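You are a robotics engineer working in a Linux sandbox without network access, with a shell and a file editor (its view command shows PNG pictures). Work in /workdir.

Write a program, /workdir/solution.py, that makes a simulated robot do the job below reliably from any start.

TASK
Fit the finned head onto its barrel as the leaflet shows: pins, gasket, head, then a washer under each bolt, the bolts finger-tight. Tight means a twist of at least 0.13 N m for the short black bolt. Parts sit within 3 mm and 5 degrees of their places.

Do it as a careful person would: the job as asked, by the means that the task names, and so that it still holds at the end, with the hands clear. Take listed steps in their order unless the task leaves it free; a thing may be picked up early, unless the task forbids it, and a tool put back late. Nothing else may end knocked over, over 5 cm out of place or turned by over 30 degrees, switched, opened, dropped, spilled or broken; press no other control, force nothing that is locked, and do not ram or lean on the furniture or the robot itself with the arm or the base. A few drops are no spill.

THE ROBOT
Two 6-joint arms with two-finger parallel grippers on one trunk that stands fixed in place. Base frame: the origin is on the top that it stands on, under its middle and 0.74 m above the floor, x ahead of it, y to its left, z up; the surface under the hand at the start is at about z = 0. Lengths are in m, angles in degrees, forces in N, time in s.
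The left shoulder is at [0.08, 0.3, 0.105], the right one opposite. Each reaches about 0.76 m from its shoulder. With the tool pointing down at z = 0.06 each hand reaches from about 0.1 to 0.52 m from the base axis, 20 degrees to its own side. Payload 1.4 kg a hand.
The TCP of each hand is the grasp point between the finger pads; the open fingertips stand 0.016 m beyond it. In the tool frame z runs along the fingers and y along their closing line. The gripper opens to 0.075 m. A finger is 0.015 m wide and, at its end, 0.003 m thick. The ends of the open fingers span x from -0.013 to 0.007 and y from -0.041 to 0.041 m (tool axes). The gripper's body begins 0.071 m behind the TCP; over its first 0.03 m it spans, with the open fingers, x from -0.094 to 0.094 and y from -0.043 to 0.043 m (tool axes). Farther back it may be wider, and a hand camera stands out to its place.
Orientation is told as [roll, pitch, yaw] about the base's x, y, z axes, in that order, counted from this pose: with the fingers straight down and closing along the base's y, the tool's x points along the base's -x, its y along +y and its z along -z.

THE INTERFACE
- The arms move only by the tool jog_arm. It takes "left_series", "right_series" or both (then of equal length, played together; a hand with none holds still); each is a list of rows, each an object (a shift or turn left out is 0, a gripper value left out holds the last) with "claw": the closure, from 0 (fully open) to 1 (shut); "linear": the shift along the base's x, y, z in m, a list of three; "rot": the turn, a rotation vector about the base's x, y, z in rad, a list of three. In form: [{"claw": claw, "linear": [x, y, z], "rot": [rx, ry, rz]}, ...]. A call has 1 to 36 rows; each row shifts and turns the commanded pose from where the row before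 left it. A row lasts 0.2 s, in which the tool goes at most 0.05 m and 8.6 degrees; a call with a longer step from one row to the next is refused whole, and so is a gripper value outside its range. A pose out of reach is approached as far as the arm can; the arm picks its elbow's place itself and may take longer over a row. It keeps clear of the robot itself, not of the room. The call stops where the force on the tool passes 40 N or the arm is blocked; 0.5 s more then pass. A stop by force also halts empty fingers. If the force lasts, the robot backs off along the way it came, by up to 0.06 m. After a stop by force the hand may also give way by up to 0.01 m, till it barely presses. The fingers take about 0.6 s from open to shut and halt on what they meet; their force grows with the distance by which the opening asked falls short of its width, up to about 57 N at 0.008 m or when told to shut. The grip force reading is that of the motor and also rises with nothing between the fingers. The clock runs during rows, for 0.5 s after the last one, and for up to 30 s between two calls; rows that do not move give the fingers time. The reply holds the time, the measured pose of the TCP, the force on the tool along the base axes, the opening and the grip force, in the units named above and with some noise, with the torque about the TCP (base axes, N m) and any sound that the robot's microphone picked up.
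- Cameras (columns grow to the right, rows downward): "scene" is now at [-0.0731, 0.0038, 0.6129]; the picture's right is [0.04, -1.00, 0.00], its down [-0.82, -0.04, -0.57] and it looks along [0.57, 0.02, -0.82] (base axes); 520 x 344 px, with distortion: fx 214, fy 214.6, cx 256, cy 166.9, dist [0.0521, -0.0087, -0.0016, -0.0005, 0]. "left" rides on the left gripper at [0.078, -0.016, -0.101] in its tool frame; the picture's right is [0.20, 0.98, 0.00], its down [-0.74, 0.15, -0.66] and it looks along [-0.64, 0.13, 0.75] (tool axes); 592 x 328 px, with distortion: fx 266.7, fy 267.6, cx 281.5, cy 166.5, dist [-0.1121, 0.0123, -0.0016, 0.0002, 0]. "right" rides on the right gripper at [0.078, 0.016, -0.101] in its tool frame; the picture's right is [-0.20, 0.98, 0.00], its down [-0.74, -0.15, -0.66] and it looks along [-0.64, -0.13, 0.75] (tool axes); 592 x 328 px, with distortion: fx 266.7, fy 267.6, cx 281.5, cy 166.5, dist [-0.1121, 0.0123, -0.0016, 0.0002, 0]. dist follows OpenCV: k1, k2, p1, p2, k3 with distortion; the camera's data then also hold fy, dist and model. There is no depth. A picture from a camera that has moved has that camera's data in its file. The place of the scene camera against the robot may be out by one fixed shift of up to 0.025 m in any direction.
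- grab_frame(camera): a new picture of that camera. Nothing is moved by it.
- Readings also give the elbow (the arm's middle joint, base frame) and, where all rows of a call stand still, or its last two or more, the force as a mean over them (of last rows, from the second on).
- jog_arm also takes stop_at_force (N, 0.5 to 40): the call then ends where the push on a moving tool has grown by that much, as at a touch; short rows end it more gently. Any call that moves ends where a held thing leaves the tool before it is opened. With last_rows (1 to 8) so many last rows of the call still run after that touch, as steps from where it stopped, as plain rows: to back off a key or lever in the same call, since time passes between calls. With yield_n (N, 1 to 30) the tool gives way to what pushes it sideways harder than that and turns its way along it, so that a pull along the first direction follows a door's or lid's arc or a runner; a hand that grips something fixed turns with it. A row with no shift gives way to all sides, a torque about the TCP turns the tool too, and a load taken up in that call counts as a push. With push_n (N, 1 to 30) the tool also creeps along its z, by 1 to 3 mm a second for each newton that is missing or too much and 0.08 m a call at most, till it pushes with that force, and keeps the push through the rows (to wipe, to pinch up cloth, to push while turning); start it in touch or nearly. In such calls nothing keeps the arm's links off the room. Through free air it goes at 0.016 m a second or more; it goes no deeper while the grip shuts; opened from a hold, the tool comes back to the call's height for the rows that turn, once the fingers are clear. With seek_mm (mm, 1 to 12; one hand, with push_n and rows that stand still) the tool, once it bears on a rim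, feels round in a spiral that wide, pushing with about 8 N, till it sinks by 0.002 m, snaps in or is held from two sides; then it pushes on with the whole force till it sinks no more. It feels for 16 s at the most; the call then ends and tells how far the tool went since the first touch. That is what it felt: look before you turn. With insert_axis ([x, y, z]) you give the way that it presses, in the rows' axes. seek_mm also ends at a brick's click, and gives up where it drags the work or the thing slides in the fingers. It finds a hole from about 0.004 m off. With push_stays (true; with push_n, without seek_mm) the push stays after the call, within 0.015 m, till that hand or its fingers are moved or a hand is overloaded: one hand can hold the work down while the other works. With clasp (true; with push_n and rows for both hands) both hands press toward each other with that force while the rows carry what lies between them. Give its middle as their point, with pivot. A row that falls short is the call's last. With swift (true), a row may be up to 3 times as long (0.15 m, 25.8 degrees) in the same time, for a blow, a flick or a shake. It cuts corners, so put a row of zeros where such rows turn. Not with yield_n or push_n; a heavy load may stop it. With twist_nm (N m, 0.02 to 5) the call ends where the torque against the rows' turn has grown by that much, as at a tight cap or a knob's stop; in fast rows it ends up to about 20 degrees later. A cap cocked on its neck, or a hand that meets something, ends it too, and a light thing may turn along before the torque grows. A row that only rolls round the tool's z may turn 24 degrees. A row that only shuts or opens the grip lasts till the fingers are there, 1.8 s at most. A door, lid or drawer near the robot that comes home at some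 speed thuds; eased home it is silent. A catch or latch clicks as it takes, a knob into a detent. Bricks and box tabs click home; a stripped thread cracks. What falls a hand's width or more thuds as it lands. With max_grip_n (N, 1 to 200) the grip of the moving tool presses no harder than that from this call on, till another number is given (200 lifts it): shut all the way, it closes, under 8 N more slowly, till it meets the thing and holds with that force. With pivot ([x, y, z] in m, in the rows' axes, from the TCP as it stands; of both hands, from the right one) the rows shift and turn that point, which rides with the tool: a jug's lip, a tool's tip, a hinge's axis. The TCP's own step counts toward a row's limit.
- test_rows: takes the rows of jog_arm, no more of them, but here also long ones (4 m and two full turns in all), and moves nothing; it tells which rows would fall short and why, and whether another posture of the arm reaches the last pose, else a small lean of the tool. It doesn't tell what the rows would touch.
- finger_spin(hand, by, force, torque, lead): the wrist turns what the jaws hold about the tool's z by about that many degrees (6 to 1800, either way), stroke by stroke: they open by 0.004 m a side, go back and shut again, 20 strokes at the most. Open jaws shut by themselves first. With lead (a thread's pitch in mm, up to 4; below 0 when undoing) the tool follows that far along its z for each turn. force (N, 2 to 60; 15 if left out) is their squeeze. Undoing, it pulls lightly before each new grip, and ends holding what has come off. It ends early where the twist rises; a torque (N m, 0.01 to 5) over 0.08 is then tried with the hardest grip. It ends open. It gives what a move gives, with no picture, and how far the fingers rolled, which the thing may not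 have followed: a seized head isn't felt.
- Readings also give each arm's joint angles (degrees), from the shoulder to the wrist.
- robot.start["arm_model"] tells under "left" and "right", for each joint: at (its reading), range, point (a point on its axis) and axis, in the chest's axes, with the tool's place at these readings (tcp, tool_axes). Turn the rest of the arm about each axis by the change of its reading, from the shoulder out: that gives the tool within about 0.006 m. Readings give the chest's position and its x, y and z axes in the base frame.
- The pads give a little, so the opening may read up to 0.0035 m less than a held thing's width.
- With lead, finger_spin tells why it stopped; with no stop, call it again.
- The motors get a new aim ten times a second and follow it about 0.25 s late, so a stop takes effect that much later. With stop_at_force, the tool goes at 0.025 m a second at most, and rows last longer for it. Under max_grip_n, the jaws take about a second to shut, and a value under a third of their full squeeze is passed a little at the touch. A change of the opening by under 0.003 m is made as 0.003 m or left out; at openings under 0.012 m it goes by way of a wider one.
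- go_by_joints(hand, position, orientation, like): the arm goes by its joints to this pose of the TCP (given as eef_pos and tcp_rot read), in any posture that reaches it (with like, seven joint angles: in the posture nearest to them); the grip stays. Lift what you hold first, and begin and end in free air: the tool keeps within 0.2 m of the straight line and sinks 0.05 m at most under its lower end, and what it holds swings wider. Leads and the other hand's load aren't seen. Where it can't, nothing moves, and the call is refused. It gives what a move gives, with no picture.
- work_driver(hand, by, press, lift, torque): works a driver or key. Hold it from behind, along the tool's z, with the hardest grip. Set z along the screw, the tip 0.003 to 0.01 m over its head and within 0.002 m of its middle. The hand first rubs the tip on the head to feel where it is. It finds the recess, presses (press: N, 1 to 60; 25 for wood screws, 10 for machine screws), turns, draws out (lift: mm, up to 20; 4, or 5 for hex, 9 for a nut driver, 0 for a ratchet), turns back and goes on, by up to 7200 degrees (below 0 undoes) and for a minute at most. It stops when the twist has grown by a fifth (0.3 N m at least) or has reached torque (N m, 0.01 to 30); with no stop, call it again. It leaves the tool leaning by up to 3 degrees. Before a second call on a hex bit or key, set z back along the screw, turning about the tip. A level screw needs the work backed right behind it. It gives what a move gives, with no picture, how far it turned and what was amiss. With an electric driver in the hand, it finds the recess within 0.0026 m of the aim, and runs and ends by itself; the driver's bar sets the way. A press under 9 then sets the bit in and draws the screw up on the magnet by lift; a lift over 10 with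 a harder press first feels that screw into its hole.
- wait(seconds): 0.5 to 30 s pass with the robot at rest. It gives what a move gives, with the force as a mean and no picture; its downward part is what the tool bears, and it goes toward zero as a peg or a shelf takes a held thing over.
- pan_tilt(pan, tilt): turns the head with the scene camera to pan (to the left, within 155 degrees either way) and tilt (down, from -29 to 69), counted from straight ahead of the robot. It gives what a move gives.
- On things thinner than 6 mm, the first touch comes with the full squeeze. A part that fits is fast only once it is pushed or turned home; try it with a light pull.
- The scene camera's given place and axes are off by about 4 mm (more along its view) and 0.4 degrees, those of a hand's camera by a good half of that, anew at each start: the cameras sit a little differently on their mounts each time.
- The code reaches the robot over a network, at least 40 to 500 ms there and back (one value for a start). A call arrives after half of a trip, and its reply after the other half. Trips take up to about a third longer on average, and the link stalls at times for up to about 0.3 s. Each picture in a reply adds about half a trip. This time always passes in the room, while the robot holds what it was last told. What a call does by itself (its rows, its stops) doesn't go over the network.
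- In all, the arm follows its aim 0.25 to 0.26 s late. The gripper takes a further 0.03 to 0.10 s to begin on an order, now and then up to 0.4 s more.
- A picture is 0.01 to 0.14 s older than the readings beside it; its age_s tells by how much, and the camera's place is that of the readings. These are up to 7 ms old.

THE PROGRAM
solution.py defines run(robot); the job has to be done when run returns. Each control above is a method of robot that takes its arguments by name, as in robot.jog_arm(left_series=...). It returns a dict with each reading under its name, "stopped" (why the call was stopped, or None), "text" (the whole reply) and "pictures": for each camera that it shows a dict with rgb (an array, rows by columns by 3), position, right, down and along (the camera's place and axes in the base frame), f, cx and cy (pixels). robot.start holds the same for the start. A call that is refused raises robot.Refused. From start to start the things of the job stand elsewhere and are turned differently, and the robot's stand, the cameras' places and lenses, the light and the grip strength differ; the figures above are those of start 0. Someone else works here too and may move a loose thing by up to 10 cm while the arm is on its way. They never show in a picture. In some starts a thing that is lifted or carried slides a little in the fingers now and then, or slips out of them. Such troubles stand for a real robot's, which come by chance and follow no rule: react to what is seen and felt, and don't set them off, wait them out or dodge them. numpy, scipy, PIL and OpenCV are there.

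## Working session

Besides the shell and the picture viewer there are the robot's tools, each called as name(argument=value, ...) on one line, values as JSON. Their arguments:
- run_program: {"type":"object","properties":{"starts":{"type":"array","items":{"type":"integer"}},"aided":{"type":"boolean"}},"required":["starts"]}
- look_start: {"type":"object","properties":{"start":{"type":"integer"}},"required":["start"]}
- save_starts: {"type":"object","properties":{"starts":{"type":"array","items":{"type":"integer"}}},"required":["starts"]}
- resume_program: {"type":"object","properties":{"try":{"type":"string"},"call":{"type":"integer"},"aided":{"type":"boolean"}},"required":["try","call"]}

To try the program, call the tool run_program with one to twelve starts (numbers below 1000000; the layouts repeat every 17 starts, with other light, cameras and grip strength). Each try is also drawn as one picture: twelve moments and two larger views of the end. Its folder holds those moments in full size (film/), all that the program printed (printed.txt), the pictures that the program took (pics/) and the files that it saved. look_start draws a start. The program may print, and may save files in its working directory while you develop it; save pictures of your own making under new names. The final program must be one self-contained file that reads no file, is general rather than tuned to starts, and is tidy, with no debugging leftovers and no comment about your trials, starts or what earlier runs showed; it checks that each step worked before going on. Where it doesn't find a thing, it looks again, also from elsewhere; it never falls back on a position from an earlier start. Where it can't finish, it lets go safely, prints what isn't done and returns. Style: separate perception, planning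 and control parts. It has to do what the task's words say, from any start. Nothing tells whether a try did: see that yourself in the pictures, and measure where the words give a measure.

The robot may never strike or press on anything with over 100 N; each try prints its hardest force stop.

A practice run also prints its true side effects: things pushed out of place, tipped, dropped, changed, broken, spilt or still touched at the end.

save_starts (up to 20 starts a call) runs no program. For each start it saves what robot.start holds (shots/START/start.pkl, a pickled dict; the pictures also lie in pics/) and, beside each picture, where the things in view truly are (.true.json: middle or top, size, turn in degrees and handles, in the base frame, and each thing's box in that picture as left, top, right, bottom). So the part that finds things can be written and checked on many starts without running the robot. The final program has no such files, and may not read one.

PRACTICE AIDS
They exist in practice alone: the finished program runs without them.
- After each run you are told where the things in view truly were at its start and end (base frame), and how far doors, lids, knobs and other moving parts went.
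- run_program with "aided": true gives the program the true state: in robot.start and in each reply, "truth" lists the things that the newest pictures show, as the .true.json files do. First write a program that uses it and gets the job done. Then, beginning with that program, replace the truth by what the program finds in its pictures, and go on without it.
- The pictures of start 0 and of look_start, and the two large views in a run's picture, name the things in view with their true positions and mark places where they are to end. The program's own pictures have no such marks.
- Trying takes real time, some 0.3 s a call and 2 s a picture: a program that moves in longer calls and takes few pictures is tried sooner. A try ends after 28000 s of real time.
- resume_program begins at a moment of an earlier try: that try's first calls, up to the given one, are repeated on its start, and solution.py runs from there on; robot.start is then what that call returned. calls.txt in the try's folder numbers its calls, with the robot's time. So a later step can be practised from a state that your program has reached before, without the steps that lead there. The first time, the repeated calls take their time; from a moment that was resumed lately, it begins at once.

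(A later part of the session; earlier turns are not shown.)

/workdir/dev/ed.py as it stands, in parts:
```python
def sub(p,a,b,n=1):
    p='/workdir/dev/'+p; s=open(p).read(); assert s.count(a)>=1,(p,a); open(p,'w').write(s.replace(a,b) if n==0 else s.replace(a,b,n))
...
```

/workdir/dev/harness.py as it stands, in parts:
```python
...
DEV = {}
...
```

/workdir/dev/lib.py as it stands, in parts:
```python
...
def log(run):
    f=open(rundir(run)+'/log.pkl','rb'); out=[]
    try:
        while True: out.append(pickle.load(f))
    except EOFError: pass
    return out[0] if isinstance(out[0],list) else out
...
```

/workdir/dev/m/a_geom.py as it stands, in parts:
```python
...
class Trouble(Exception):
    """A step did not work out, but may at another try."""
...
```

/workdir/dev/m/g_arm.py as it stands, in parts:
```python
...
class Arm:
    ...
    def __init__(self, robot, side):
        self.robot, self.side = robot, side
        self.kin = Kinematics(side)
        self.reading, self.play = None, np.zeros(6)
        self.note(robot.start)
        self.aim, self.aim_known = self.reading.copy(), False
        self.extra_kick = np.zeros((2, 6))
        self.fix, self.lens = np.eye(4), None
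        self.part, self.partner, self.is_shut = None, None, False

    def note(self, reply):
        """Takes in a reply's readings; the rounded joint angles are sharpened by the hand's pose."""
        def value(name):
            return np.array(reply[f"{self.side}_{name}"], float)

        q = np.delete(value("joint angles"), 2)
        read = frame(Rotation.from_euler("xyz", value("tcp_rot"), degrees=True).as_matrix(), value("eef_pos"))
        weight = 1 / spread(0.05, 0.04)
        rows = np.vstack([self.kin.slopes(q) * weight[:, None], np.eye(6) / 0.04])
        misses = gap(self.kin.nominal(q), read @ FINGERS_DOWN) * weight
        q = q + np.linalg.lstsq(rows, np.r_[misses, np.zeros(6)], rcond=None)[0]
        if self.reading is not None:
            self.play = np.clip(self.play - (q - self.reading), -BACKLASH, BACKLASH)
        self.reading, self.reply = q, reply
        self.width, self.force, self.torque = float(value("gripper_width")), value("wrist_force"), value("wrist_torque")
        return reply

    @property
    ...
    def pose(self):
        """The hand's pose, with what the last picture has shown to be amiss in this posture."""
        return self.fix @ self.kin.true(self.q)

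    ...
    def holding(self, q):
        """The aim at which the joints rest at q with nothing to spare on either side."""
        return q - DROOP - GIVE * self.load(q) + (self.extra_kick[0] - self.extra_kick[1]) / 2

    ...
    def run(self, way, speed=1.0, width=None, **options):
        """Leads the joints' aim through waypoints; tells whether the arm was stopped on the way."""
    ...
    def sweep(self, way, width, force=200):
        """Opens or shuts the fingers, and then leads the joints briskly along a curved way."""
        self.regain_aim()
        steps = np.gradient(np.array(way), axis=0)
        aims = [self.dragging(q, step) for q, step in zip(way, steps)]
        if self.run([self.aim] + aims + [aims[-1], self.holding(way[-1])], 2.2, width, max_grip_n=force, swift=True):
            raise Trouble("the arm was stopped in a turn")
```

```bash
cd /workdir/dev; cat harness.py off.py res.sh build.sh sum.sh x11.py; cat m/e_calib.py
```

```text
# ================================================================ dev harness
import sys, pickle, time, traceback
np.set_printoptions(precision=2, suppress=True, linewidth=220)
U6 = spread(1, 1)


class Logged:
    def __init__(s, robot, n0=0):
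        s.__dict__.update(robot=robot, start=robot.start, Refused=robot.Refused, n=n0, truth=robot.start.get('truth'), t=0, job=None, f=open('log.pkl', 'wb'))
        pickle.dump(('start', {}, robot.start, {}), s.f)

    def __getattr__(s, name):
        if name.startswith('__'): raise AttributeError(name)
        def call(**k):
            s.n += 1
            DEV['calls'] = DEV.get('calls', 0) + 1; assert DEV['calls'] < DEV.get('max_calls', 1400), 'too many calls'
            extra = {'n': s.n}
            if s.job is not None:
                for a in s.job.arms: extra[a.side] = (a.q.copy(), a.kin.flaws.copy(), a.width, a.aim.copy())
                extra['things'] = [(t.name, t.pose.copy(), [(p.name, p.pose.copy()) for p in t.fitted]) for t in s.job.bench.things]
            r = getattr(s.robot, name)(**k)
            pickle.dump((name, k, r, extra), s.f); s.f.flush()
            if r.get('truth'): s.truth = r['truth']
            s.t = r.get('time_s', s.t)
            if r.get('stopped'): print('   [stop]', s.n, name, r['stopped'])
            return r
        return call

    def __reduce__(s): return (int, (s.n,))


DEV = {}
def tr(name): return [o for o in DEV['robot'].truth or [] if name in o['name'] and 'yaw' in o]
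def say(*a): print('[%d %.0fs c%.0f]' % (DEV['robot'].n, DEV['robot'].t, time.process_time()), *a, flush=True)


class DevPickler(pickle.Pickler):
    def persistent_id(s, o):
        if isinstance(o, type) and globals().get(o.__name__) is o: return o.__name__


class DevUnpickler(pickle.Unpickler):
    def persistent_load(s, name): return globals()[name]


def checkpoint(job, name):
    job.arms[0].note(job.robot.wait(seconds=0.5))
    job.dev_truth = job.robot.truth
    DevPickler(open('ck_%s.pkl' % name, 'wb')).dump(job); say('CHECKPOINT', name, 'call', job.robot.n)


def dev_run(robot, make, body, resume=None):
    sys.stdout = open('out.txt', 'w'); t0 = time.time()
    if resume:
        job = DevUnpickler(open(resume, 'rb')).load(); lr = DEV['robot'] = Logged(robot, job.robot); job.robot = lr
        lr.truth = lr.truth or job.dev_truth
        for a in job.arms: a.robot = lr
        job.arms[0].partner, job.arms[1].partner = job.arms[::-1]; job.__dict__.setdefault('turned', [0] * 4)
        for a in job.arms: a.__dict__.setdefault('is_shut', False)
    else:
        lr = DEV['robot'] = Logged(robot); job = make(lr)
    lr.job = job
    try: body(job)
    except Exception: traceback.print_exc(file=sys.stdout)
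    say('end; real %.0f s' % (time.time() - t0))


DEVN = {'pin': 'locating pin', 'washer': 'thick washer', 'bolt': 'short black bolt', 'head': 'finned cylinder head', 'gasket': 'copper head gasket'}
def dev_miss(part):
    """believed minus true, in mm, with the barrel's own offset taken out"""
    r = DEV['robot']; T = [o for o in r.truth or [] if 'yaw' in o]
    for o in T:
        if o['name'] == 'finned cylinder barrel': DEV['barrel'] = o
    C = [o for o in T if o['name'] == DEVN[part.name]]
    if not C or 'barrel' not in DEV: return ''
    b = DEV['barrel']; W = upright(*b['centre'][:2], DECK_Z, b['yaw']); B = r.job.bench['barrel'].pose
    mid = place(part.pose, {'gasket': (0, -.011, -.001), 'head': (0, 0, .028)}[part.name]) if part.name in FRONTS else part.middle
    mid = place(W @ inv(B), mid) if norm((mid - B[:3, 3])[:2]) < 0.08 else mid + (W - B)[:3, 3]
    o = min(C, key=lambda o: norm(o['centre'] - mid))
    return '{vs true %s tilt %s}' % (((mid - o['centre']) * 1e3).round(1), o['tilt'])


def dev_retry(trace=False):
    if trace: print('   at', [(f.name, f.lineno) for f in traceback.extract_tb(sys.exc_info()[2])])
    DEV['retries'] = DEV.get('retries', 0) + 1
    assert DEV['retries'] <= DEV.get('allow', 4), 'too many retries'


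STEPS = [(n, k) for n in ('pin', 'gasket', 'head', 'washer', 'bolt') for k in range(len(SEATS[n]))] + [('spin', k) for k in (0, 2, 1, 3)]
def dev_steps(j, first=0, last=99):
    for i, (n, k) in list(enumerate(STEPS))[first:last]:
        say('=====', i, n, k)
        if n == 'spin': j.persist(j.tighten, k)
        else: j.persist(j.fit_part, n, k, tries=8)
        checkpoint(j, 's%d' % (i + 1))
# offline access to checkpoints
exec(open('/workdir/dev/lib.py').read())
_say=say
exec(open('/workdir/dev/harness.py').read())
def say(*a): print('  ',*a)
def dev_miss(p): return ''
def load(run,ck):
    j=DevUnpickler(open(rundir(run)+'/ck_%s.pkl'%ck,'rb')).load()
    j.arms[0].partner,j.arms[1].partner=j.arms[::-1]
    return j
def state(j,run,n):
    x=[l[3] for l in log(run)[1:] if l[3]['n']==n][0]
    for a in j.arms: a.reading=x[a.side][0].copy(); a.play=np.zeros(6); a.width=x[a.side][2]
    return x
#!/bin/bash
# res.sh RUN FIRST LAST [extra python]  -> builds a resume program, prints try and call
cd /workdir/dev
D=$(ls -d ../runs/$1* | head -1); N=$(basename $D)
cat > xr.py <<F


def body(j):
    DEV['allow'] = 1
    $4
    dev_steps(j, $2, $3)


def run(robot): dev_run(robot, Job, body, '/workdir/runs/$N/ck_s$2.pkl')
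F
./build.sh xr.py; echo $N; grep "CHECKPOINT s$2 " $D/out.txt
#!/bin/bash
cd /workdir/dev
cat $(for f in $(cat order.txt); do echo m/$f.py; done) harness.py "$@" > ../solution.py
python3 -c "import ast;ast.parse(open('/workdir/solution.py').read())"
#!/bin/bash
# sum.sh RUN [starts] : troubles only
cd /workdir/runs; R=$1; shift
for d in ${@:-$(ls -d ${R}_* | sed 's/.*start//')}; do f=${R}_start$d/out.txt; echo "-- $d: $(tail -1 $f | cut -c1-60)"
awk '/=====/{step=$(NF-1)" "$NF} /^\[[0-9]/{n=$1} /trying again|GAVE UP|Error|giving up|\[stop\].*(force|block|robot)/{print "  " n " " step ": " substr($0,1,130)} /^   at \[/{gsub(/[\[\]\047(),]/,""); print "       " substr($0,16,120)}' $f | sed 's/trying again, because//' | uniq | head -${N:-8}; done


def body(j):
    DEV['max_calls'] = 1150
    try:
        j.look_at_hands(); j.persist(j.survey); checkpoint(j, 's0'); dev_steps(j)
    except (Trouble, Failure) as e: say('GAVE UP', e)
    j.persist(j.clear_hands)


def run(robot): dev_run(robot, Job, body)


# ---------------------------------------------------------------- perception: calibration

CORNERS = box_corners((-0.05, 0.05), (-0.05, 0.05), [0])


class Calibration:
    """Fits the flaws of both arms and the places of large, level things to all sightings at once."""
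    FREE = [0, 1, 2, 5]

    def __init__(self, arms):
        self.arms = arms
        self.sightings, self.landmarks, self.mount_fits = [], [], []
        self.covariance = np.diag(np.tile(FLAW_SPREAD, len(arms)) ** 2)

    def see_fingers(self, kin, picture, width):
        """Finds how the camera sits on the hand from the outline of its fingers."""
        pose, hidden = picture.pose, picture.hidden
        picture.pose, picture.hidden = np.eye(4), np.zeros_like(hidden)
        outline = finger_outline(width)
        fit = track([picture], inv(kin.mount), lambda eye: outline, spread(3, 0.12), (12, 10, 8, 6, 4, 3, 2, 2),
                    inv(kin.nominal_mount))
        picture.pose, picture.hidden = pose, hidden
        if fit.score > 0.6:
            self.mount_fits.append((kin, untwist(inv(fit.pose @ kin.nominal_mount))))
            self.adjust()
        return fit.score > 0.6

    def count(self, kin=None, thing=None):
        return sum(kin in (None, s[0]) and thing in (None, s[2]) for s in self.sightings)

    def add(self, picture, thing, fit):
        """Takes in a sighting. One that doesn't agree with the earlier ones means that the thing has been moved."""
        noise = inv(fit.information + np.eye(6)) * 0.5 + np.diag(spread(0.35, 0.08) ** 2)
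        sighting = [picture.kin, picture.q, thing, inv(picture.pose) @ fit.pose, np.linalg.cholesky(inv(noise)).T]
        if thing in self.landmarks:
            rows, misses = self.equations(*sighting)
            surprise = misses @ np.linalg.solve(rows @ self.covariance @ rows.T + np.eye(6), misses)
            if surprise > 80 and np.abs(place(fit.pose, CORNERS) - place(thing.pose, CORNERS)).max() > 0.006:
                self.forget(thing)
                thing.pose = thing.first_pose = upright(*fit.pose[:2, 3], thing.pose[2, 3], yaw_of(fit.pose))
        self.sightings.append(sighting)
        self.adjust()
        picture.pose = picture.kin.true(picture.q) @ picture.kin.mount

    def forget(self, thing):
        """Leaves the sightings of a thing that has moved to a copy of it."""
        old = copy.copy(thing)
        self.landmarks = [old if t is thing else t for t in self.landmarks]
        for sighting in self.sightings:
            sighting[2] = old if sighting[2] is thing else sighting[2]

    def turn_round(self, thing):
        half = turn(2, 180)
        thing.pose, thing.first_pose = thing.pose @ half, thing.first_pose @ half
        thing.front_evidence *= -1
        for sighting in self.sightings:
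            if sighting[2] is thing:
                sighting[3:] = sighting[3] @ half, sighting[4] @ adjoint(half)
        self.adjust(1)

    def columns(self, kin):
        first = self.arms.index(kin) * len(FLAWS)
        return slice(first, first + len(FLAWS))

    @staticmethod
    def sensitivity(kin, q, pose):
        """The camera's pose, and how each flaw moves what it sees of a thing, in that thing's frame."""
        frames = kin.true_links(q)
        frames[-1] = frames[-1] @ kin.mount
        local = inv(pose)
        adjoints = np.array([adjoint(local @ f) for f in frames])
        return frames[-1], -adjoints[FLAW_LINK, :, FLAW_AXIS].T

    def equations(self, kin, q, thing, seen, whiten):
        flaw_count = len(self.arms) * len(FLAWS)
        rows = np.zeros((6, flaw_count + 4 * len(self.landmarks)))
        camera, rows[:, self.columns(kin)] = self.sensitivity(kin, q, thing.pose)
        rows[self.FREE, flaw_count + 4 * self.landmarks.index(thing) + np.arange(4)] = 1
        return whiten @ rows, whiten @ untwist(inv(camera @ seen) @ thing.pose)

    def adjust(self, rounds=2):
        landmarks = self.landmarks = list(dict.fromkeys(s[2] for s in self.sightings))
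        flaw_count = len(self.arms) * len(FLAWS)
        for _ in range(rounds):
            leeway = np.concatenate([FLAW_SPREAD] * len(self.arms) + [m.leeway for m in landmarks])
            drift = np.concatenate([kin.flaws - FLAW_MEAN for kin in self.arms]
                                   + [untwist(inv(m.first_pose) @ m.pose)[self.FREE] for m in landmarks])
            normal, slope = np.diag(leeway ** -2), drift * leeway ** -2
            for kin in self.arms:
                fits = [v for k, v in self.mount_fits if k is kin]
                if fits:
                    index = np.arange(len(leeway))[self.columns(kin)][FLAW_LINK == 6]
                    firmness = spread(0.25, 0.1) ** -2
                    normal[index, index] += firmness
                    slope[index] += firmness * (kin.flaws[FLAW_LINK == 6] - np.median(fits, 0))
            for sighting in self.sightings:
                rows, misses = self.equations(*sighting)
                weight = 1 / np.sqrt(1 + misses @ misses / 16)
                normal += weight * rows.T @ rows
                slope += weight * rows.T @ misses
            self.covariance = inv(normal)
            step = -self.covariance @ slope
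            for kin in self.arms:
                kin.set_flaws(kin.flaws + step[self.columns(kin)])
            for landmark, (x, y, z, yaw) in zip(landmarks, step[flaw_count:].reshape(-1, 4)):
                landmark.pose = landmark.pose @ upright(x, y, z, yaw / DEG)

    def gain(self, kin, q, landmark):
        """How much a look at a landmark from these joints would teach."""
        rows = self.sensitivity(kin, q, landmark.pose)[1] / spread(0.6, 0.2)[:, None]
        columns = self.columns(kin)
        known = [self.sensitivity(kin, s[1], s[2].pose)[1] for s in self.sightings if s[0] is kin and s[2] is landmark]
        if known:
            rows[self.FREE] -= (np.mean(known, 0) / spread(0.6, 0.2)[:, None])[self.FREE]
        return np.linalg.slogdet(np.eye(6) + rows @ self.covariance[columns, columns] @ rows.T)[1]
```

```bash
cd /workdir/dev; cat l16.py; cat m/c_kin.py | sed -n 1,125p
```

```text
# close looks: trust of the prior, and of empty places
exec(open('lib.py').read())
import re
from multiprocessing import Pool
def job(run):
    out=[]; txt=open(rundir(run)+'/out.txt').read(); looks=[(int(n),name) for n,name in re.findall(r'\[(\d+) [^\]]*\]\s+look (pin|washer|bolt)',txt)]
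    S={p.n:p for p in shots(run) if p.n in dict(looks)}; last=None
    for n,name in looks:
        p=S[n]; b=bench_at(p); c=b.register(p,b.all(*LANDMARKS),spread(.8,.2)); p.pose=p.pose if c is None else c@p.pose
        part=min(b.all(name),key=lambda t:norm((t.middle-place(p.tool,PINCH))[:2])); 
        if part.middle[2]>.08: continue
        P=[last,p] if last is not None and last.n==n-2 and len(out) and out[-1][2]==1 else [p]; last=p
        F=PartFinder(name,P,b); f=F.fit(part.pose); null=[]
        for d in ring(0,.028,6):
            q=shift(*d)@part.pose; t=Thing(name,q)
            if any(overlap(t,o) for o in b.all(name)) or abs(heights(F.ground,t.middle[None])-heights(F.ground,part.middle[None]))[0]>.002: continue
            g=F.fit(q)
            if not any(overlap(g,o) for o in b.all(name)): null.append(g.trust)
        out.append((run[-2:],n,len(P),name,f.trust,norm(f.middle-part.middle)*1e3,null,bool(lies(part.pose))))
    return out
R=sum(Pool(2).map(job,sorted(r.split('/')[-1] for r in glob.glob('../runs/041*'))),[])
for name in ('pin','washer','bolt'):
    for k in (1,2):
        A=[r for r in R if r[3]==name and r[2]==k]; t=np.sort([r[4] for r in A]); nu=np.sort(sum((r[6] for r in A),[]))
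        print(name,k,len(A),'true',t[:8],'null',len(nu),nu[-8:],'moved',np.sort([r[5] for r in A])[-4:],[(r[0],r[1]) for r in sorted(A,key=lambda r:r[4])[:4]])


# ---------------------------------------------------------------- kinematics

FINGERS_DOWN = turn(1, 180)
LOWER = np.array([-148, -88, 2, -88, 2, -118.0])
UPPER = np.array([173, 118, 175, 88, 178, 118.0])
UPPER_ARM, FOREARM, WRIST = (0, 0, 0.264), (-0.06, 0, 0.245), (0, 0, -0.0743)
HAND = (-0.044, 0, -0.1658)

# How the true arm differs from its readings: link, axis of the twist, mean, deviation.
# Link 6 is the mount of the hand's camera.
FLAWS = [(0, 0, 8, 14), (0, 1, 0, 5), (0, 2, -1.5, 3), (0, 3, 0, 0.2), (0, 4, -1.05, 0.4),
         (0, 5, 0, 1.0), (1, 4, 0.2, 0.5), (1, 5, -0.1, 0.4), (2, 2, 0, 0.5), (2, 3, 0.1, 0.2),
         (2, 4, 0.9, 1.2), (3, 4, 0, 1.8), (4, 3, 0, 1.5), (4, 4, 1.2, 2.0), (5, 4, 0, 0.15),
         (5, 5, 0, 2.3), (6, 0, 0, 1.8), (6, 1, 0, 1.5), (6, 2, 0, 3), (6, 3, 0, 0.15),
         (6, 4, 0, 0.15), (6, 5, 0, 0.15)]
FLAW_LINK, FLAW_AXIS = np.array(FLAWS)[:, :2].astype(int).T
FLAW_MEAN, FLAW_SPREAD = np.array(FLAWS)[:, 2:].T * np.where(FLAW_AXIS < 3, MM, DEG)
BACKLASH = np.array([0.13, 0, 0, 0.03, 0.03, 0.05])


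def tool_pose(point, heading, tilt):
    """Hand at a point, its fingers tilted from straight down towards a heading."""
    return upright(*point, heading) @ turn(1, -tilt) @ FINGERS_DOWN


class Kinematics:
    """One arm: where its joint readings say that the hand is, and where it truly is."""

    def __init__(self, side):
        self.sign = s = 1 if side == "left" else -1
        self.base = np.array([0.06, 0.3 * s, 0.0])
        axes = [[0.203 * s, -0.7384, -0.6431], [0.9792, 0.153 * s, 0.1333 * s], [0, -0.6568, 0.7541]]
        self.nominal_mount = frame(Rotation.from_matrix(axes).as_matrix(), (0.0781, -0.0162 * s, -0.1002))
        self.set_flaws(FLAW_MEAN)

    def set_flaws(self, flaws):
        self.flaws = flaws.copy()
        twists = np.zeros((7, 6))
        twists[FLAW_LINK, FLAW_AXIS] = flaws
        self.bends = [twist(v) for v in twists]
        self.mount = self.nominal_mount @ self.bends[6]

    def links(self, q, bends=(np.eye(4),) * 6):
        """Frames at the six joints, and last the hand's."""
        s = self.sign
        steps = (turn(2, -s * q[0]) @ shift(0.02, 0, 0.105), turn(1, q[1]) @ shift(*UPPER_ARM),
                 turn(1, q[2]) @ shift(*FOREARM), turn(1, q[3] - 180) @ shift(*WRIST),
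                 turn(0, s * (q[4] - 90)), turn(2, s * q[5]) @ shift(*HAND) @ FINGERS_DOWN)
        pose, frames = shift(*self.base), []
        for bend, step in zip(bends, steps):
            frames.append(pose @ bend)
            pose = frames[-1] @ step
        return frames + [pose]

    def nominal(self, q):
        return self.links(q)[-1]

    def axes(self, frames):
        s = self.sign
        return np.array([f[:3, k] * w for f, k, w in zip(frames, (2, 1, 1, 1, 0, 2), (-s, 1, 1, 1, s, s))])

    def slopes(self, q, at=(0, 0, 0)):
        """Shift of a point on the hand, and the hand's turn, for one degree at each joint."""
        frames = self.links(q)
        axes, origins = self.axes(frames), np.array([f[:3, 3] for f in frames[:6]])
        return np.c_[np.cross(axes, place(frames[-1], at) - origins), axes].T * DEG

    def levers(self, frames, point):
        """Lever of a weight at this point about each joint."""
        axes, reach = self.axes(frames), point - np.array([f[:3, 3] for f in frames[:6]])
        return reach[:, 0] * axes[:, 1] - reach[:, 1] * axes[:, 0]

    def torques(self, q):
        """What the arm's own weight asks of each joint, in N m."""
        frames = self.links(q)
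        joints = [f[:3, 3] for f in frames]
        weights = (((joints[1] + joints[2]) / 2, 11.8, 1), ((joints[2] + joints[3]) / 2, 9.8, 2),
                   (joints[4], 4.4, 3), (place(frames[-1], (-0.03, 0, -0.11)), 9.3, 5))
        return sum(weight * self.levers(frames, point) * (np.arange(6) <= last) for point, weight, last in weights)

    def sag(self, q):
        """How far the hand's weight turns each joint beyond its reading."""
        frames = self.links(q)
        lever = self.levers(frames, place(frames[-1], (-0.04, 0, -0.12)))
        return (np.array([0, 0.65, 0, 0.6, 0, 0]) * lever + np.array([0, 0, 0, 0.18, 0.2, 0]) * np.tanh(lever / 0.01)
                - np.array([0, 0, 0, 0, 0.13, 0]) * np.sin(2 * q * DEG))

    def true_links(self, q):
        return self.links(q + self.sag(q), self.bends)

    def true(self, q):
        return self.true_links(q)[-1]

    def solve_nominal(self, pose):
        s = self.sign
        rot = (pose @ FINGERS_DOWN)[:3, :3]
        wrist = pose[:3, 3] - rot @ HAND - self.base - 0.105 * Z
        azimuth = np.arctan2(wrist[1], wrist[0]) / DEG
        local = turn(2, -azimuth)[:3, :3] @ rot
        roll = -np.arcsin(np.clip(local[1, 2], -1, 1)) / DEG
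        pitch = np.arctan2(local[0, 2], local[2, 2])
        spin = np.arctan2(local[1, 0], local[1, 1]) / DEG
        r = np.hypot(wrist[0], wrist[1]) - 0.02 - WRIST[2] * np.sin(pitch)
        z = wrist[2] - WRIST[2] * np.cos(pitch)
        a, b = norm(UPPER_ARM), norm(FOREARM)
        cosine = (r * r + z * z - a * a - b * b) / (2 * a * b)
        if abs(cosine) > 0.97:
            return None
        bend = np.arccos(cosine)
        q2 = (np.arctan2(r, z) - np.arctan2(b * np.sin(bend), a + b * cosine)) / DEG
        q3 = (bend + np.arctan2(-FOREARM[0], FOREARM[2])) / DEG
        return np.array([-s * azimuth, q2, q3, pitch / DEG + 180 - q2 - q3, 90 + s * roll, s * spin])

    def solve(self, pose, margin=2.5, rounds=3):
        """Joint readings at which the hand truly has this pose, or None."""
        q = self.solve_nominal(pose)
        for _ in range(rounds):
            if q is None or (q < LOWER - 15).any() or (q > UPPER + 15).any():
                return None
            q = self.solve_nominal(self.nominal(q) @ inv(self.true(q)) @ pose)
        if q is None or (q < LOWER + margin).any() or (q > UPPER - margin).any():
            return None
        return q
```

```bash
cd /workdir/dev; cat lib.py | cut -c1-200; ls; ls ../runs | tail -15
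```

```text
import pickle,time,sys,glob,json
for f in open('/workdir/dev/order.txt').read().split(): exec(compile(open(f'/workdir/dev/m/{f}.py').read(),f'/workdir/dev/m/{f}.py','exec'))
np.set_printoptions(precision=2,suppress=True,linewidth=220); U6=spread(1,1)
def rundir(run): return glob.glob(f'/workdir/runs/{run}*')[0]
def log(run):
    f=open(rundir(run)+'/log.pkl','rb'); out=[]
    try:
        while True: out.append(pickle.load(f))
    except EOFError: pass
    return out[0] if isinstance(out[0],list) else out
def shots(run,cam=None):
    out=[]
    for name,k,r,x in log(run):
        if name=='grab_frame' and (cam is None or k['camera']==cam):
            c=k['camera']; p=Picture(r['pictures'][c]); p.n=x['n']; p.cam=c; p.truth=r.get('truth'); p.x=x
            if c in x:
                p.kin=Kinematics(c); p.kin.set_flaws(x[c][1]); p.q=x[c][0]; p.w=x[c][2]; p.tool=p.kin.true(p.q); p.pose=p.tool@p.kin.mount
                p.hidden=p.cover([place(p.tool,h) for h in hand_hulls(p.w)])
            out.append(p)
    return out
def save(f,im): cv2.imwrite(f if '/' in f else '/workdir/v/'+f,im[...,::-1] if im.ndim==3 else im)
def grid(ims,cols):
    ims=list(ims); h=max(i.shape[0] for i in ims); w=max(i.shape[1] for i in ims)
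    ims=[np.pad(i,((0,h-i.shape[0]),(0,w-i.shape[1]),(0,0))) for i in ims]
    while len(ims)%cols: ims.append(np.zeros_like(ims[0]))
    return np.vstack([np.hstack(ims[i:i+cols]) for i in range(0,len(ims),cols)])
def crop(p,centre,half=50,sc=4,pts=(),gamma=1,label=None,flip=True):
    c=np.rint(p.pixels(np.array(centre)) if len(centre)==3 else centre).astype(int); hx,hy=np.broadcast_to(half,2)
    im=cv2.warpAffine(p.rgb,np.array([[sc,0,(hx-c[0]+.5)*sc-.5],[0,sc,(hy-c[1]+.5)*sc-.5]],float),(int(2*hx*sc),int(2*hy*sc)),flags=cv2.INTER_CUBIC)
    if gamma!=1: im=(255*(im/255.)**gamma).astype(np.uint8)
    for P,col in zip(pts,[(0,255,0),(255,0,255),(0,255,255),(255,255,0)]*3):
        if len(P)==0: continue
        uv=p.pixels(np.array(P)[:,:3]) if np.shape(P)[1]>2 else np.array(P)
        for u,v in (uv-c+[hx+.5,hy+.5])*sc-.5:
            if abs(u)<1e4 and abs(v)<1e4: cv2.circle(im,(int(round(u)),int(round(v))),1 if sc>=4 else 0,col,-1)
    if flip and getattr(p,'cam','')!='scene': im=im[::-1,::-1].copy()
    cv2.putText(im,str(label if label is not None else getattr(p,'n','')),(3,14),0,0.5,(255,0,0),1)
    return im
def outl(p,pose,shape): return carried(pose,shape(place(inv(pose),p.pose[:3,3])))
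def motion(run,n0=0,n1=10**9,side=None):
    for name,k,r,x in log(run)[1:]:
        if n0<=x['n']<=n1 and 'time_s' in r and name!='grab_frame':
            for s in ([side] if side else [a for a in ('left','right') if a+'_series' in k or k.get('hand')==a]):
                print(x['n'],name,r['time_s'],s,np.array(r[s+'_eef_pos'])*1000,r[s+'_tcp_rot'],'F',r[s+'_wrist_force'],'w',r[s+'_gripper_width'],r[s+'_gripper_force'],r['stopped'] or '')
def ortho(p,z,x0,x1,y0,y1,res=0.0004,gamma=0.6,lines=True):
    ys,xs=np.meshgrid(np.arange(y1,y0,-res),np.arange(x1,x0,-res))
    uv=p.pixels(np.stack([xs,ys,0*xs+z],-1)).astype(np.float32)
    im=cv2.remap(p.rgb,uv[...,0],uv[...,1],cv2.INTER_CUBIC); im=(255*(im/255.)**gamma).astype(np.uint8)
    if not lines: return im
    for x in np.arange(np.ceil(x0*100)+1,x1*100):
        v=int(round((x1-x/100)/res)); im[v:v+1,::4]=(255,0,0); cv2.putText(im,str(int(x*10)),(0,v),0,0.3,(255,0,0),1)
    for y in np.arange(np.ceil(y0*100)+1,y1*100):
        u=int(round((y1-y/100)/res)); im[::4,u:u+1]=(255,0,0)
        if y%2==0: cv2.putText(im,str(int(y*10)),(u-12,10),0,0.3,(0,0,255),1)
    return im
def things(s):
    out={}
    for c in ('scene','left','right'):
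        d=json.load(open(f'/workdir/shots/{s}/pics/000_{c}.true.json')); d=d if isinstance(d,list) else d['things']
        for o in d:
            if 'yaw' in o: out[(o['name'],tuple(o['centre']))]=o
    return list(out.values())
def reg(p,pose,shape,lee=spread(3,.6)):
    f=track([p],pose,shape,lee); p.pose=pose@inv(f.pose)@p.pose; return f
def start(s):
    d=pickle.load(open(f'/workdir/shots/{s}/start.pkl','rb')); p=Picture(d['pictures']['scene']); p.cam='scene'; p.truth=things(s); p.n=s; return p
def one(truth,n): return [o for o in truth if o['name']==n and 'yaw' in o]

def alltruth(run):
    T={}
    for name,k,r,x in log(run):
        for o in r.get('truth') or []:
            if 'yaw' in o: T[o['name'],tuple(o['centre'])]=o
    return list(T.values())
NAMES={'barrel':('finned cylinder barrel',.09),'gasket':('copper head gasket',.024),'head':('finned cylinder head',.008),'gasket board':('gasket board',0),'bolt board':('bolt board',0),'leaflet':('lea
def truepose(T,n):
    o=one(T,NAMES[n][0])[0]; return upright(*o['centre'][:2],NAMES[n][1],o['yaw'])@shift(0,.011*(n=='gasket'),0)
SURV=['024_start20']+['025_start%d'%s for s in (21,32,33,30,29,24,27,25)]
def truebench(T):
    b=Bench(); b.things=[Thing(n,truepose(T,n)) for n in NAMES if one(T,NAMES[n][0])]; return b
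def survey(run):
    """hand pictures with final calibration; bench as believed; truth"""
    L=log(run); x=L[-1][3]; T=alltruth(run); b=Bench(); b.things=[Thing(n,P) for n,P,_ in x['things']]; out=[]
    for p in shots(run):
        if p.cam!='scene' and p.n>12:
            p.kin.set_flaws(x[p.cam][1]); p.pose=p.kin.true(p.q)@p.kin.mount; out.append(p)
    return out,b,T
VERB=[0]
def say(*a):
    if VERB[0]: print(*a)
def replay(run):
    L=log(run); R=type('R',(),{'start':L[0][2]}); w=Workplace(R); pics={'left':[],'right':[]}; A={a.side:a for a in w.arms}
    for a in w.arms: w.calibration.see_fingers(a.kin,a.picture(R.start['pictures'][a.side]),a.width)
    for p in shots(run):
        if p.cam=='scene': w.scene=p; continue
        a=A[p.cam]; p.kin=a.kin; p.pose=a.kin.true(p.q)@a.kin.mount; a.lens=p; a.reading=PARKED.copy(); a.play=np.zeros(6); a.width=p.w
        if p.n<=12:
            if p.w>.07: w.calibration.see_fingers(a.kin,p,p.w)
            continue
        if not w.bench.things: w.bench.things=[Thing(n,P) for n,P,_ in p.x['things']]
        k=len(pics[p.cam]); b=w.bench['barrel']; w.sight(p,[b])
        for t in w.bench.things:
            if not w.calibration.count(thing=t): t.pose=shift(*(b.pose-b.first_pose)[:3,3])@t.first_pose
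        if k: w.sight(p,w.bench.all(*LANDMARKS[1:]))
        pics[p.cam].append(p)
    for p in pics['left']+pics['right']: p.pose=p.kin.true(p.q)@p.kin.mount
    return w,pics,alltruth(run)
def loadsv(s):
    th,ps,T=pickle.load(open('/workdir/dev/sv_%s.pkl'%s,'rb')); b=Bench(); b.things=[Thing(*t) for t in th]; P=[]
    for d in ps: p=Picture.__new__(Picture); p.__dict__.update(d); p.smooth=cv2.GaussianBlur(p.rgb.astype(np.float32),(0,0),0.7); P.append(p)
    return b,P,T
TN={'pin':'locating pin','washer':'thick washer','bolt':'short black bolt'}
SV=[20,21,32,33,30,29,24,27,25]
def bench_at(p):
    b=Bench()
    for n,P,F in p.x['things']:
        t=Thing(n,P); t.fitted=[Thing(*f) for f in F]; b.things.append(t)
    return b
SV=[20,21,32,33,30,29,24,27,25,35,36,37,38,39,40,41,42,43,44,46,47]
base0.py
bench_20.pkl
bench_21.pkl
bench_24.pkl
bench_25.pkl
bench_27.pkl
bench_29.pkl
bench_30.pkl
bench_32.pkl
bench_33.pkl
build.sh
e1.py
e2.py
e3.py
e4.py
e5.py
e6.py
e7.py
ed.py
f1.py
f2.py
f3.py
f4.py
fake.py
fing.pkl
fitkin.py
fitmodel.py
fm2.py
fr1.py
fr2.py
fr3.py
g1.py
g2.py
g3.py
g4.py
g5.py
g6.py
g7.py
g8.py
g9.py
harness.py
kin.py
l10.py
l11.py
l12.py
l13.py
l14.py
l15.py
l16.py
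l2.py
l3.py
l4.py
l5.py
l6.py
l7.py
l8.py
l9.py
l9p.py
lay.py
lib.py
m
mont.py
off.py
order.txt
p1.py
p2.py
prep.py
prep2.py
res.sh
scenes.pkl
show.sh
sum.sh
sv_20.pkl
sv_21.pkl
sv_24.pkl
sv_25.pkl
sv_27.pkl
sv_29.pkl
sv_30.pkl
sv_32.pkl
sv_33.pkl
sv_35.pkl
sv_36.pkl
sv_37.pkl
sv_38.pkl
sv_39.pkl
sv_40.pkl
sv_41.pkl
sv_42.pkl
sv_43.pkl
sv_44.pkl
sv_46.pkl
sv_47.pkl
t1.py
t2.py
v1.py
v_a.py
vis0.py
x1.py
x10.py
x11.py
x12.py
x2.py
x3.py
x4.py
x5.py
x6.py
x7.py
x8.py
x9.py
xlib.py
xr.py
039_start0
040_start0
041_start35
041_start36
041_start37
041_start38
041_start39
041_start40
041_start41
041_start42
041_start43
041_start44
041_start46
041_start47
042_start43
```

```bash
cd /workdir/dev; cat ed.py; cat > t1.py <<'E'
from ed import *
A='m/g_arm.py'
sub(A,'''        self.reading, self.play = None, np.zeros(6)
        self.note(robot.start)
''','''        self.reading, self.play = None, np.zeros(6)
        self.read(robot.start)
''')
sub(A,'''    def note(self, reply):
        """Takes in a reply's readings; the rounded joint angles are sharpened by the hand's pose."""
''','''    def note(self, reply):
        """Takes in a reply for both arms, since one that rests may creep."""
        for arm in (self, self.partner):
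            arm.read(reply)
        return reply

    def read(self, reply):
        """Takes this arm's readings; the rounded joint angles are sharpened by the hand's pose."""
''')
sub(A,'''        self.reading, self.reply = q, reply
        self.width, self.force, self.torque = float(value("gripper_width")), value("wrist_force"), value("wrist_torque")
        return reply
''','''        self.reading, self.width, self.torque = q, float(value("gripper_width")), value("wrist_torque")
        self.force = value("wrist_force")  # DEV
''')
sub(A,'''        """Opens or shuts the fingers, and then leads the joints briskly along a curved way."""''','''        """Opens or shuts the fingers, then leads the joints briskly along a curved way; tells whether it was stopped."""''')
sub(A,'''        if self.run([self.aim] + aims + [aims[-1], self.holding(way[-1])], 2.2, width, max_grip_n=force, swift=True):
            raise Trouble("the arm was stopped in a turn")''','''        return self.run([self.aim] + aims + [aims[-1], self.holding(way[-1])], 2.2, width, max_grip_n=force, swift=True)''')
E
python3 t1.py; grep -n "\.reply\|\.force" m/*.py | grep -v DEV; grep -n "spin\|stroke\|twist\|stop" ../runs/041_start35/out.txt | sed -n 1,60p | cut -c1-150 | tail -42
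```

```text
def sub(p,a,b,n=1):
    p='/workdir/dev/'+p; s=open(p).read(); assert s.count(a)>=1,(p,a); open(p,'w').write(s.replace(a,b) if n==0 else s.replace(a,b,n))
def between(p,a,b,new):
    p='/workdir/dev/'+p; s=open(p).read(); i=s.index(a); k=s.index(b,i) if b else len(s); open(p,'w').write(s[:i]+new+s[k:])
128:   [stop] 267 jog_arm stopped in row 7 (left hand): the held thing left the tool; the commanded pose is now the measured one
129:trying again, because the arm was stopped in a straight move
```

```bash
cd /workdir/dev; N=12 ./sum.sh 041 35 41 42 44; sed -n 120,150p ../runs/041_start35/out.txt | cut -c1-170; grep -h "stroke" ../runs/041_start{36,39,42,47}/out.txt | awk '{print $5, $7, $9}' | awk '$1>=1560' | tr '\n' ';' | cut -c1-1500
```

```text
-- 35: [470 1058s c95] end; real 1618 s
  [257 washer 3:  the washer isn't on its seat
       494 fit_part 2418
  [266 washer 3:  the arm was stopped in a straight move
       494 fit_part 2413 fetch 2212 take 2173 rise 1689 slide 1681
  [266 washer 3:  the washer has slipped out of the fingers
       493 recover 2378 put_away 2364 set_down 2194 check_hold 2179
  [469 washer 3: [469 1053s c95] GAVE UP a washer is nowhere to be found
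-- 41: [81 193s c30] end; real 372 s
  [81 pin 1:  no grip reaches the pin
       494 fit_part 2413 fetch 2210 plan 2103
  [81 pin 1:  no grip reaches the pin
       494 fit_part 2413 fetch 2210 plan 2103
  [81 pin 1:  no grip reaches the pin
       494 fit_part 2413 fetch 2210 plan 2103
  [81 pin 1:  no grip reaches the pin
       494 fit_part 2413 fetch 2210 plan 2103
  [81 pin 1:  no grip reaches the pin
       494 fit_part 2413 fetch 2210 plan 2103
  [81 pin 1: AssertionError: too many retries
-- 42: [692 1672s c106] end; real 3190 s
  [268 bolt 0:  no place to look from
       494 fit_part 2415 fit_in 2298 post_watcher 2235 view_stack 1969 go_to_best 1900
  [291 bolt 0:  no place to look from
       494 fit_part 2415 fit_in 2298 post_watcher 2235 view_stack 1969 go_to_best 1900
  [412 bolt 3:  the arm was stopped in a straight move
       494 fit_part 2413 fetch 2212 take 2173 rise 1689 slide 1681
  [675 spin 3:  the arm was stopped in a turn
       494 tighten 2455 sweep 1758
-- 44: [210 480s c59] end; real 893 s
  [112 pin 1:  the arm was stopped in a small move
       494 fit_part 2413 fetch 2211 approach 2153 settle 1713 nudge 1699
  [132 pin 1:  no place to look from
       494 fit_part 2415 fit_in 2298 post_watcher 2235 view_stack 1969 go_to_best 1900
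  [210 gasket 0:  the gasket isn't on its seat
       494 fit_part 2418
  [210 gasket 0:  no grip reaches the gasket
       494 fit_part 2413 fetch 2210 plan 2103
  [210 gasket 0:  no grip reaches the gasket
       494 fit_part 2413 fetch 2210 plan 2103
  [210 gasket 0: AssertionError: too many retries
[257 513s c43]    inspect washer score 0.87 shown 0.99 [ 1.65  1.78 -0.    0.01  0.13  0.  ] {vs true [-1.3 -0.2 -0. ] tilt 0}
trying again, because the washer isn't on its seat
   at [('persist', 2494), ('fit_part', 2418)]
[257 513s c44] PLAN washer left cost 2.4  at [324.04  26.88 126.1 ] tilt 16 -> 16
[259 518s c45]    look washer trust 1.06 [-0.1  -0.04 -0.08] {vs true [-1.4 -0.2 -0.1] tilt 0}
[261 521s c45]    look washer trust 1.18 [ 0.15 -0.08 -0.28] {vs true [-1.2 -0.3 -0.4] tilt 0}
[265 528s c45]    at grip [-0.35 -0.92  0.03  0.76 -0.29 -0.04] F [-0.3  0.6  0.3]
[266 530s c45]    gripped 0.0262
   [stop] 267 jog_arm stopped in row 7 (left hand): the held thing left the tool; the commanded pose is now the measured one
trying again, because the arm was stopped in a straight move
   at [('persist', 2494), ('fit_part', 2413), ('fetch', 2212), ('take', 2173), ('rise', 1689), ('slide', 1681)]
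trying again, because the washer has slipped out of the fingers
   at [('persist', 2493), ('recover', 2378), ('put_away', 2364), ('set_down', 2194), ('check_hold', 2179)]
[469 1053s c95] GAVE UP a washer is nowhere to be found
[470 1058s c95] end; real 1618 s
1560 0.0161 0.0;1680 0.0172 0.31;1560 0.0161 0.05;1680 0.0177 0.25;1560 0.0185 0.02;1680 0.0161 0.24;1560 0.0161 0.01;1680 0.0169 0.36;1560 0.016 0.05;1680 0.0161 0.13;1560 0.0163 0.04;1680 0.0175 0.29;1560 0.016 0.01;1680 0.0179 0.06;1800 0.0179 0.07;1560 0.016 0.06;1680 0.0185 0.21;1560 0.016 0.04;1680 0.0181 0.26;1560 0.0163 0.0;1680 0.0181 0.09;1800 0.0181 0.07;1560 0.0163 0.05;1680 0.0185 0.21;1560 0.0185 0.05;1680 0.0161 0.15;1560 0.016 0.04;1560 0.016 0.06;1680 0.0182 0.09;1800 0.0182 0.11;1560 0.0163 0.03;1680 0.0184 0.15;1800 0.0184 0.17;1560 0.0163 0.06;1680 0.0184 0.19;
```

```bash
cd /workdir/dev; cat > t2.py <<'E'
exec(open('lib.py').read())
for d in sorted(glob.glob('../runs/041*'))+sorted(glob.glob('../runs/025*')):
    run=d.split('/')[-1]; seen={}; ev=[]
    for name,k,r,x in log(run):
        n=x.get('n',0) if isinstance(x,dict) else 0
        if n>75: break
        for o in r.get('truth') or []:
            if 'yaw' not in o: continue
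            L=seen.setdefault(o['name'],[]); c=np.array(o['centre'])
            if not any(norm(c-a)<.004 for a,_ in L): L.append((c,n))
    lim={'locating pin':2,'thick washer':4,'short black bolt':4}
    print(run,[(k,[(np.rint(a*1e3).astype(int).tolist(),n) for a,n in L[-3:]]) for k,L in seen.items() if len(L)>lim.get(k,1)])
E
python3 t2.py 2>&1 | cut -c1-260
```

```text
041_start35 [('locating pin', [([298, 10, 109], 68), ([297, 9, 105], 69), ([297, 10, 91], 75)])]
041_start36 [('locating pin', [([342, 436, 72], 62), ([358, 26, 127], 65), ([355, 28, 106], 68)])]
041_start37 [('locating pin', [([181, 134, 125], 65), ([179, 135, 106], 68), ([179, 134, 90], 72)])]
041_start38 [('locating pin', [([300, 37, 126], 65), ([298, 40, 106], 68), ([297, 39, 90], 72)])]
041_start39 []
041_start40 [('locating pin', [([310, 173, 77], 66), ([350, -24, 123], 69), ([350, -24, 102], 72)])]
041_start41 [('locating pin', [([320, 81, 123], 68), ([320, 79, 105], 71), ([320, 79, 90], 75)])]
041_start42 [('locating pin', [([249, 101, 124], 65), ([248, 100, 109], 68), ([247, 99, 104], 69)])]
041_start43 [('locating pin', [([346, 345, 79], 64), ([284, 117, 124], 67), ([282, 118, 107], 70)])]
041_start44 [('locating pin', [([303, 25, 126], 66), ([302, 24, 107], 69), ([300, 26, 90], 74)])]
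041_start46 [('locating pin', [([356, -6, 123], 64), ([356, -7, 105], 67), ([356, -8, 90], 71)])]
041_start47 [('locating pin', [([365, 10, 126], 64), ([362, 12, 104], 67), ([362, 9, 90], 73)])]
025_start21 []
025_start24 []
025_start25 []
025_start27 []
025_start29 []
025_start30 []
025_start32 []
025_start33 []
```

```bash
cd /workdir/runs; for s in 35 36 38 39 40 42 47; do for p in gasket head; do grep -h "measure $p" 041_start$s/out.txt | tail -1 | cut -d']' -f2-3 | cut -c1-120; done; done; grep -h "register" 041_start{36,39,42,47}/out.txt | cut -c1-110 | head -20; grep -h "PLAN head\|PLAN gasket" 041_start*/out.txt | cut -d']' -f2- | cut -c1-100
```

```text
    measure gasket score 0.65 shown 0.80 [-0.59  0.25 -0.32  0.02 -0.47  0.25] {vs true [-0.  -1.2 -0. 
    measure head score 0.74 shown 0.77 [ 0.95  1.32 -0.89  0.24 -0.21  0.03] {vs true [-0.7 -1.   0.2
    measure gasket score 0.81 shown 0.79 [ 0.97 -1.01  0.15 -0.12  0.47 -0.06] {vs true [-0.4 -1.3  0.4
    measure head score 0.89 shown 0.84 [-0.57 -1.05 -1.21  0.12 -0.09 -0.17] {vs true [-0.3  0.1  0.6
    measure gasket score 0.70 shown 0.83 [-0.01  0.43 -0.57 -0.38 -0.12 -0.06] {vs true [0.7 0.4 1. 
    measure head score 0.91 shown 0.84 [-0.29 -0.29 -1.44  0.01 -0.09  0.03] {vs true [1.3 0.3 0.1
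    measure gasket score 0.79 shown 0.86 [ 0.38 -0.56 -0.96 -0.35  0.69  0.1 ] {vs true [-0.8  0.1 -0.7
    measure head score 0.86 shown 0.81 [ 1.13 -1.68 -1.22  0.08 -0.11 -0.13] {vs true [-1.3  0.  -0.3
    measure gasket score 0.75 shown 0.85 [ 0.88  0.52 -0.97 -0.18  0.54 -0.25] {vs true [0.5 0.3 0.3
    measure head score 0.86 shown 0.83 [-0.88 -0.43 -2.07 -0.24 -0.07  0.18] {vs true [ 0.8  1.  -0.6
    measure gasket score 0.68 shown 0.66 [-0.97  0.84 -1.68 -0.28 -0.48 -0.09] {vs true [-0.5 -0.9 -0.9
    measure head score 0.88 shown 0.87 [ 0.02 -0.29 -0.91  0.44  0.09  0.13] {vs true [0.6 0.1 0.2
    measure gasket score 0.74 shown 0.92 [ 0.6  -0.9  -1.85  0.39  0.28 -0.24] {vs true [-0.3 -0.5 -0.8
    measure head score 0.92 shown 0.82 [ 0.98 -0.01 -1.93 -0.05  0.28 -0.07] {vs true [ 0.5  0.8 -0.5
[52 118s c11]    register 5 1402 score 0.88 [ 2.25  1.19 -2.45  0.12 -0.25 -0.74]
[145 274s c30]    register 3 270 score 0.61 [ 0.65  1.78 -0.31  0.57 -0.42  0.07]
[196 375s c42]    register 3 124 score 0.65 [0.16 0.21 0.08 0.   0.09 0.03]
[203 393s c43]    register 1 169 score 0.60 [ 0.4   0.63  0.79  0.29 -0.22 -0.12]
[206 397s c44]    register 1 183 score 0.60 [-0.2  -0.64  0.35 -0.01 -0.37  0.1 ]
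[290 578s c76]    register 3 56 score 0.59 [ 0.93 -0.59 -0.81  0.12  0.15 -0.16]
[337 669s c82]    register 1 30 score 0.56 [ 0.22  0.41 -0.29 -0.06  0.06  0.  ]
[395 781s c95]    register 3 69 score 0.65 [ 0.04  0.16 -0.34  0.08  0.04  0.02]
[593 1272s c104]    register 1 97 score 0.65 [-0.09 -0.97  0.23 -0.05 -0.2   0.03]
[70 151s c18]    register 5 1407 score 0.88 [ 4.58 -1.08 -2.   -0.04  0.11 -0.59]
[227 442s c46]    register 1 165 score 0.64 [ 2.38  0.79 -0.15  0.53 -0.03 -0.17]
[314 615s c58]    register 3 60 score 0.57 [ 0.31  0.55  0.49 -0.06  0.01  0.08]
[323 635s c60]    register 1 211 score 0.89 [ 1.21 -0.76 -4.69  0.07  0.39 -0.19]
[382 772s c71]    register 1 206 score 0.72 [ 2.55  1.05 -3.17  0.75  0.28 -0.13]
[611 1372s c90]    register 1 64 score 0.64 [ 0.27 -0.41 -0.35 -0.01 -0.04  0.07]
[136 310s c34]    register 3 110 score 0.62 [ 0.95  1.34 -0.83  0.06 -0.03 -0.25]
[144 331s c36]    register 1 248 score 0.75 [-0.48  3.81 -3.36  0.61  0.18  0.06]
[248 548s c47]    register 1 146 score 0.60 [ 0.17  0.31  0.3  -0.02 -0.08  0.16]
[250 550s c48]    register 1 144 score 0.65 [-0.16 -0.25  0.29 -0.12  0.02  0.12]
[251 550s c48]    register 1 142 score 0.65 [-0.06  0.03 -0.01 -0.11 -0.09 -0.03]
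 PLAN gasket left cost 0.8  at [378.53 246.32  24.13] tilt 10 -> 10
 PLAN head right cost 0.9  at [ 357.88 -235.01   35.7 ] tilt 33 -> 33
 PLAN gasket left cost 0.4  at [337.08 342.51  24.34] tilt 0 -> 0
 PLAN head right cost 0.7  at [ 268.43 -130.76   35.73] tilt 33 -> 33
 PLAN gasket left cost 0.4  at [265.46 376.23  24.23] tilt 0 -> 0
 PLAN gasket left cost 0.4  at [268.59 373.28  23.97] tilt 0 -> 0
 PLAN head right cost 0.9  at [214.91 -81.95  35.52] tilt 25 -> 25
 PLAN head right cost 1.5  at [215.21 -82.67  36.04] tilt 26 -> 25
 PLAN head right cost 2.3  at [215.59 -81.68  35.66] tilt 25 -> 25
 PLAN gasket left cost 0.7  at [315.4  291.    24.26] tilt 10 -> 10
 PLAN head right cost 0.5  at [ 274.89 -155.11   35.81] tilt 25 -> 25
 PLAN gasket left cost 0.4  at [341.89 381.18  24.36] tilt 0 -> 0
 PLAN head right cost 0.1  at [ 317.23 -140.89   35.76] tilt 25 -> 25
 PLAN gasket left cost 0.7  at [371.81 284.8   24.45] tilt 10 -> 10
 PLAN head right cost 0.5  at [ 271.31 -174.78   35.72] tilt 25 -> 25
 PLAN gasket left cost 0.4  at [287.55 340.25  24.16] tilt 0 -> 0
 PLAN head right cost 0.5  at [ 230.65 -151.03   35.64] tilt 25 -> 25
 PLAN gasket left cost 0.8  at [274.63 377.73  24.27] tilt 10 -> 10
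 PLAN gasket left cost 0.4  at [325.39 386.62  24.2 ] tilt 0 -> 0
 PLAN gasket left cost 0.7  at [386.23 296.1   24.27] tilt 10 -> 10
 PLAN gasket left cost 0.5  at [374.37 307.    24.27] tilt 0 -> 0
 PLAN head right cost 0.4  at [ 270.39 -167.95   35.7 ] tilt 15 -> 15
```

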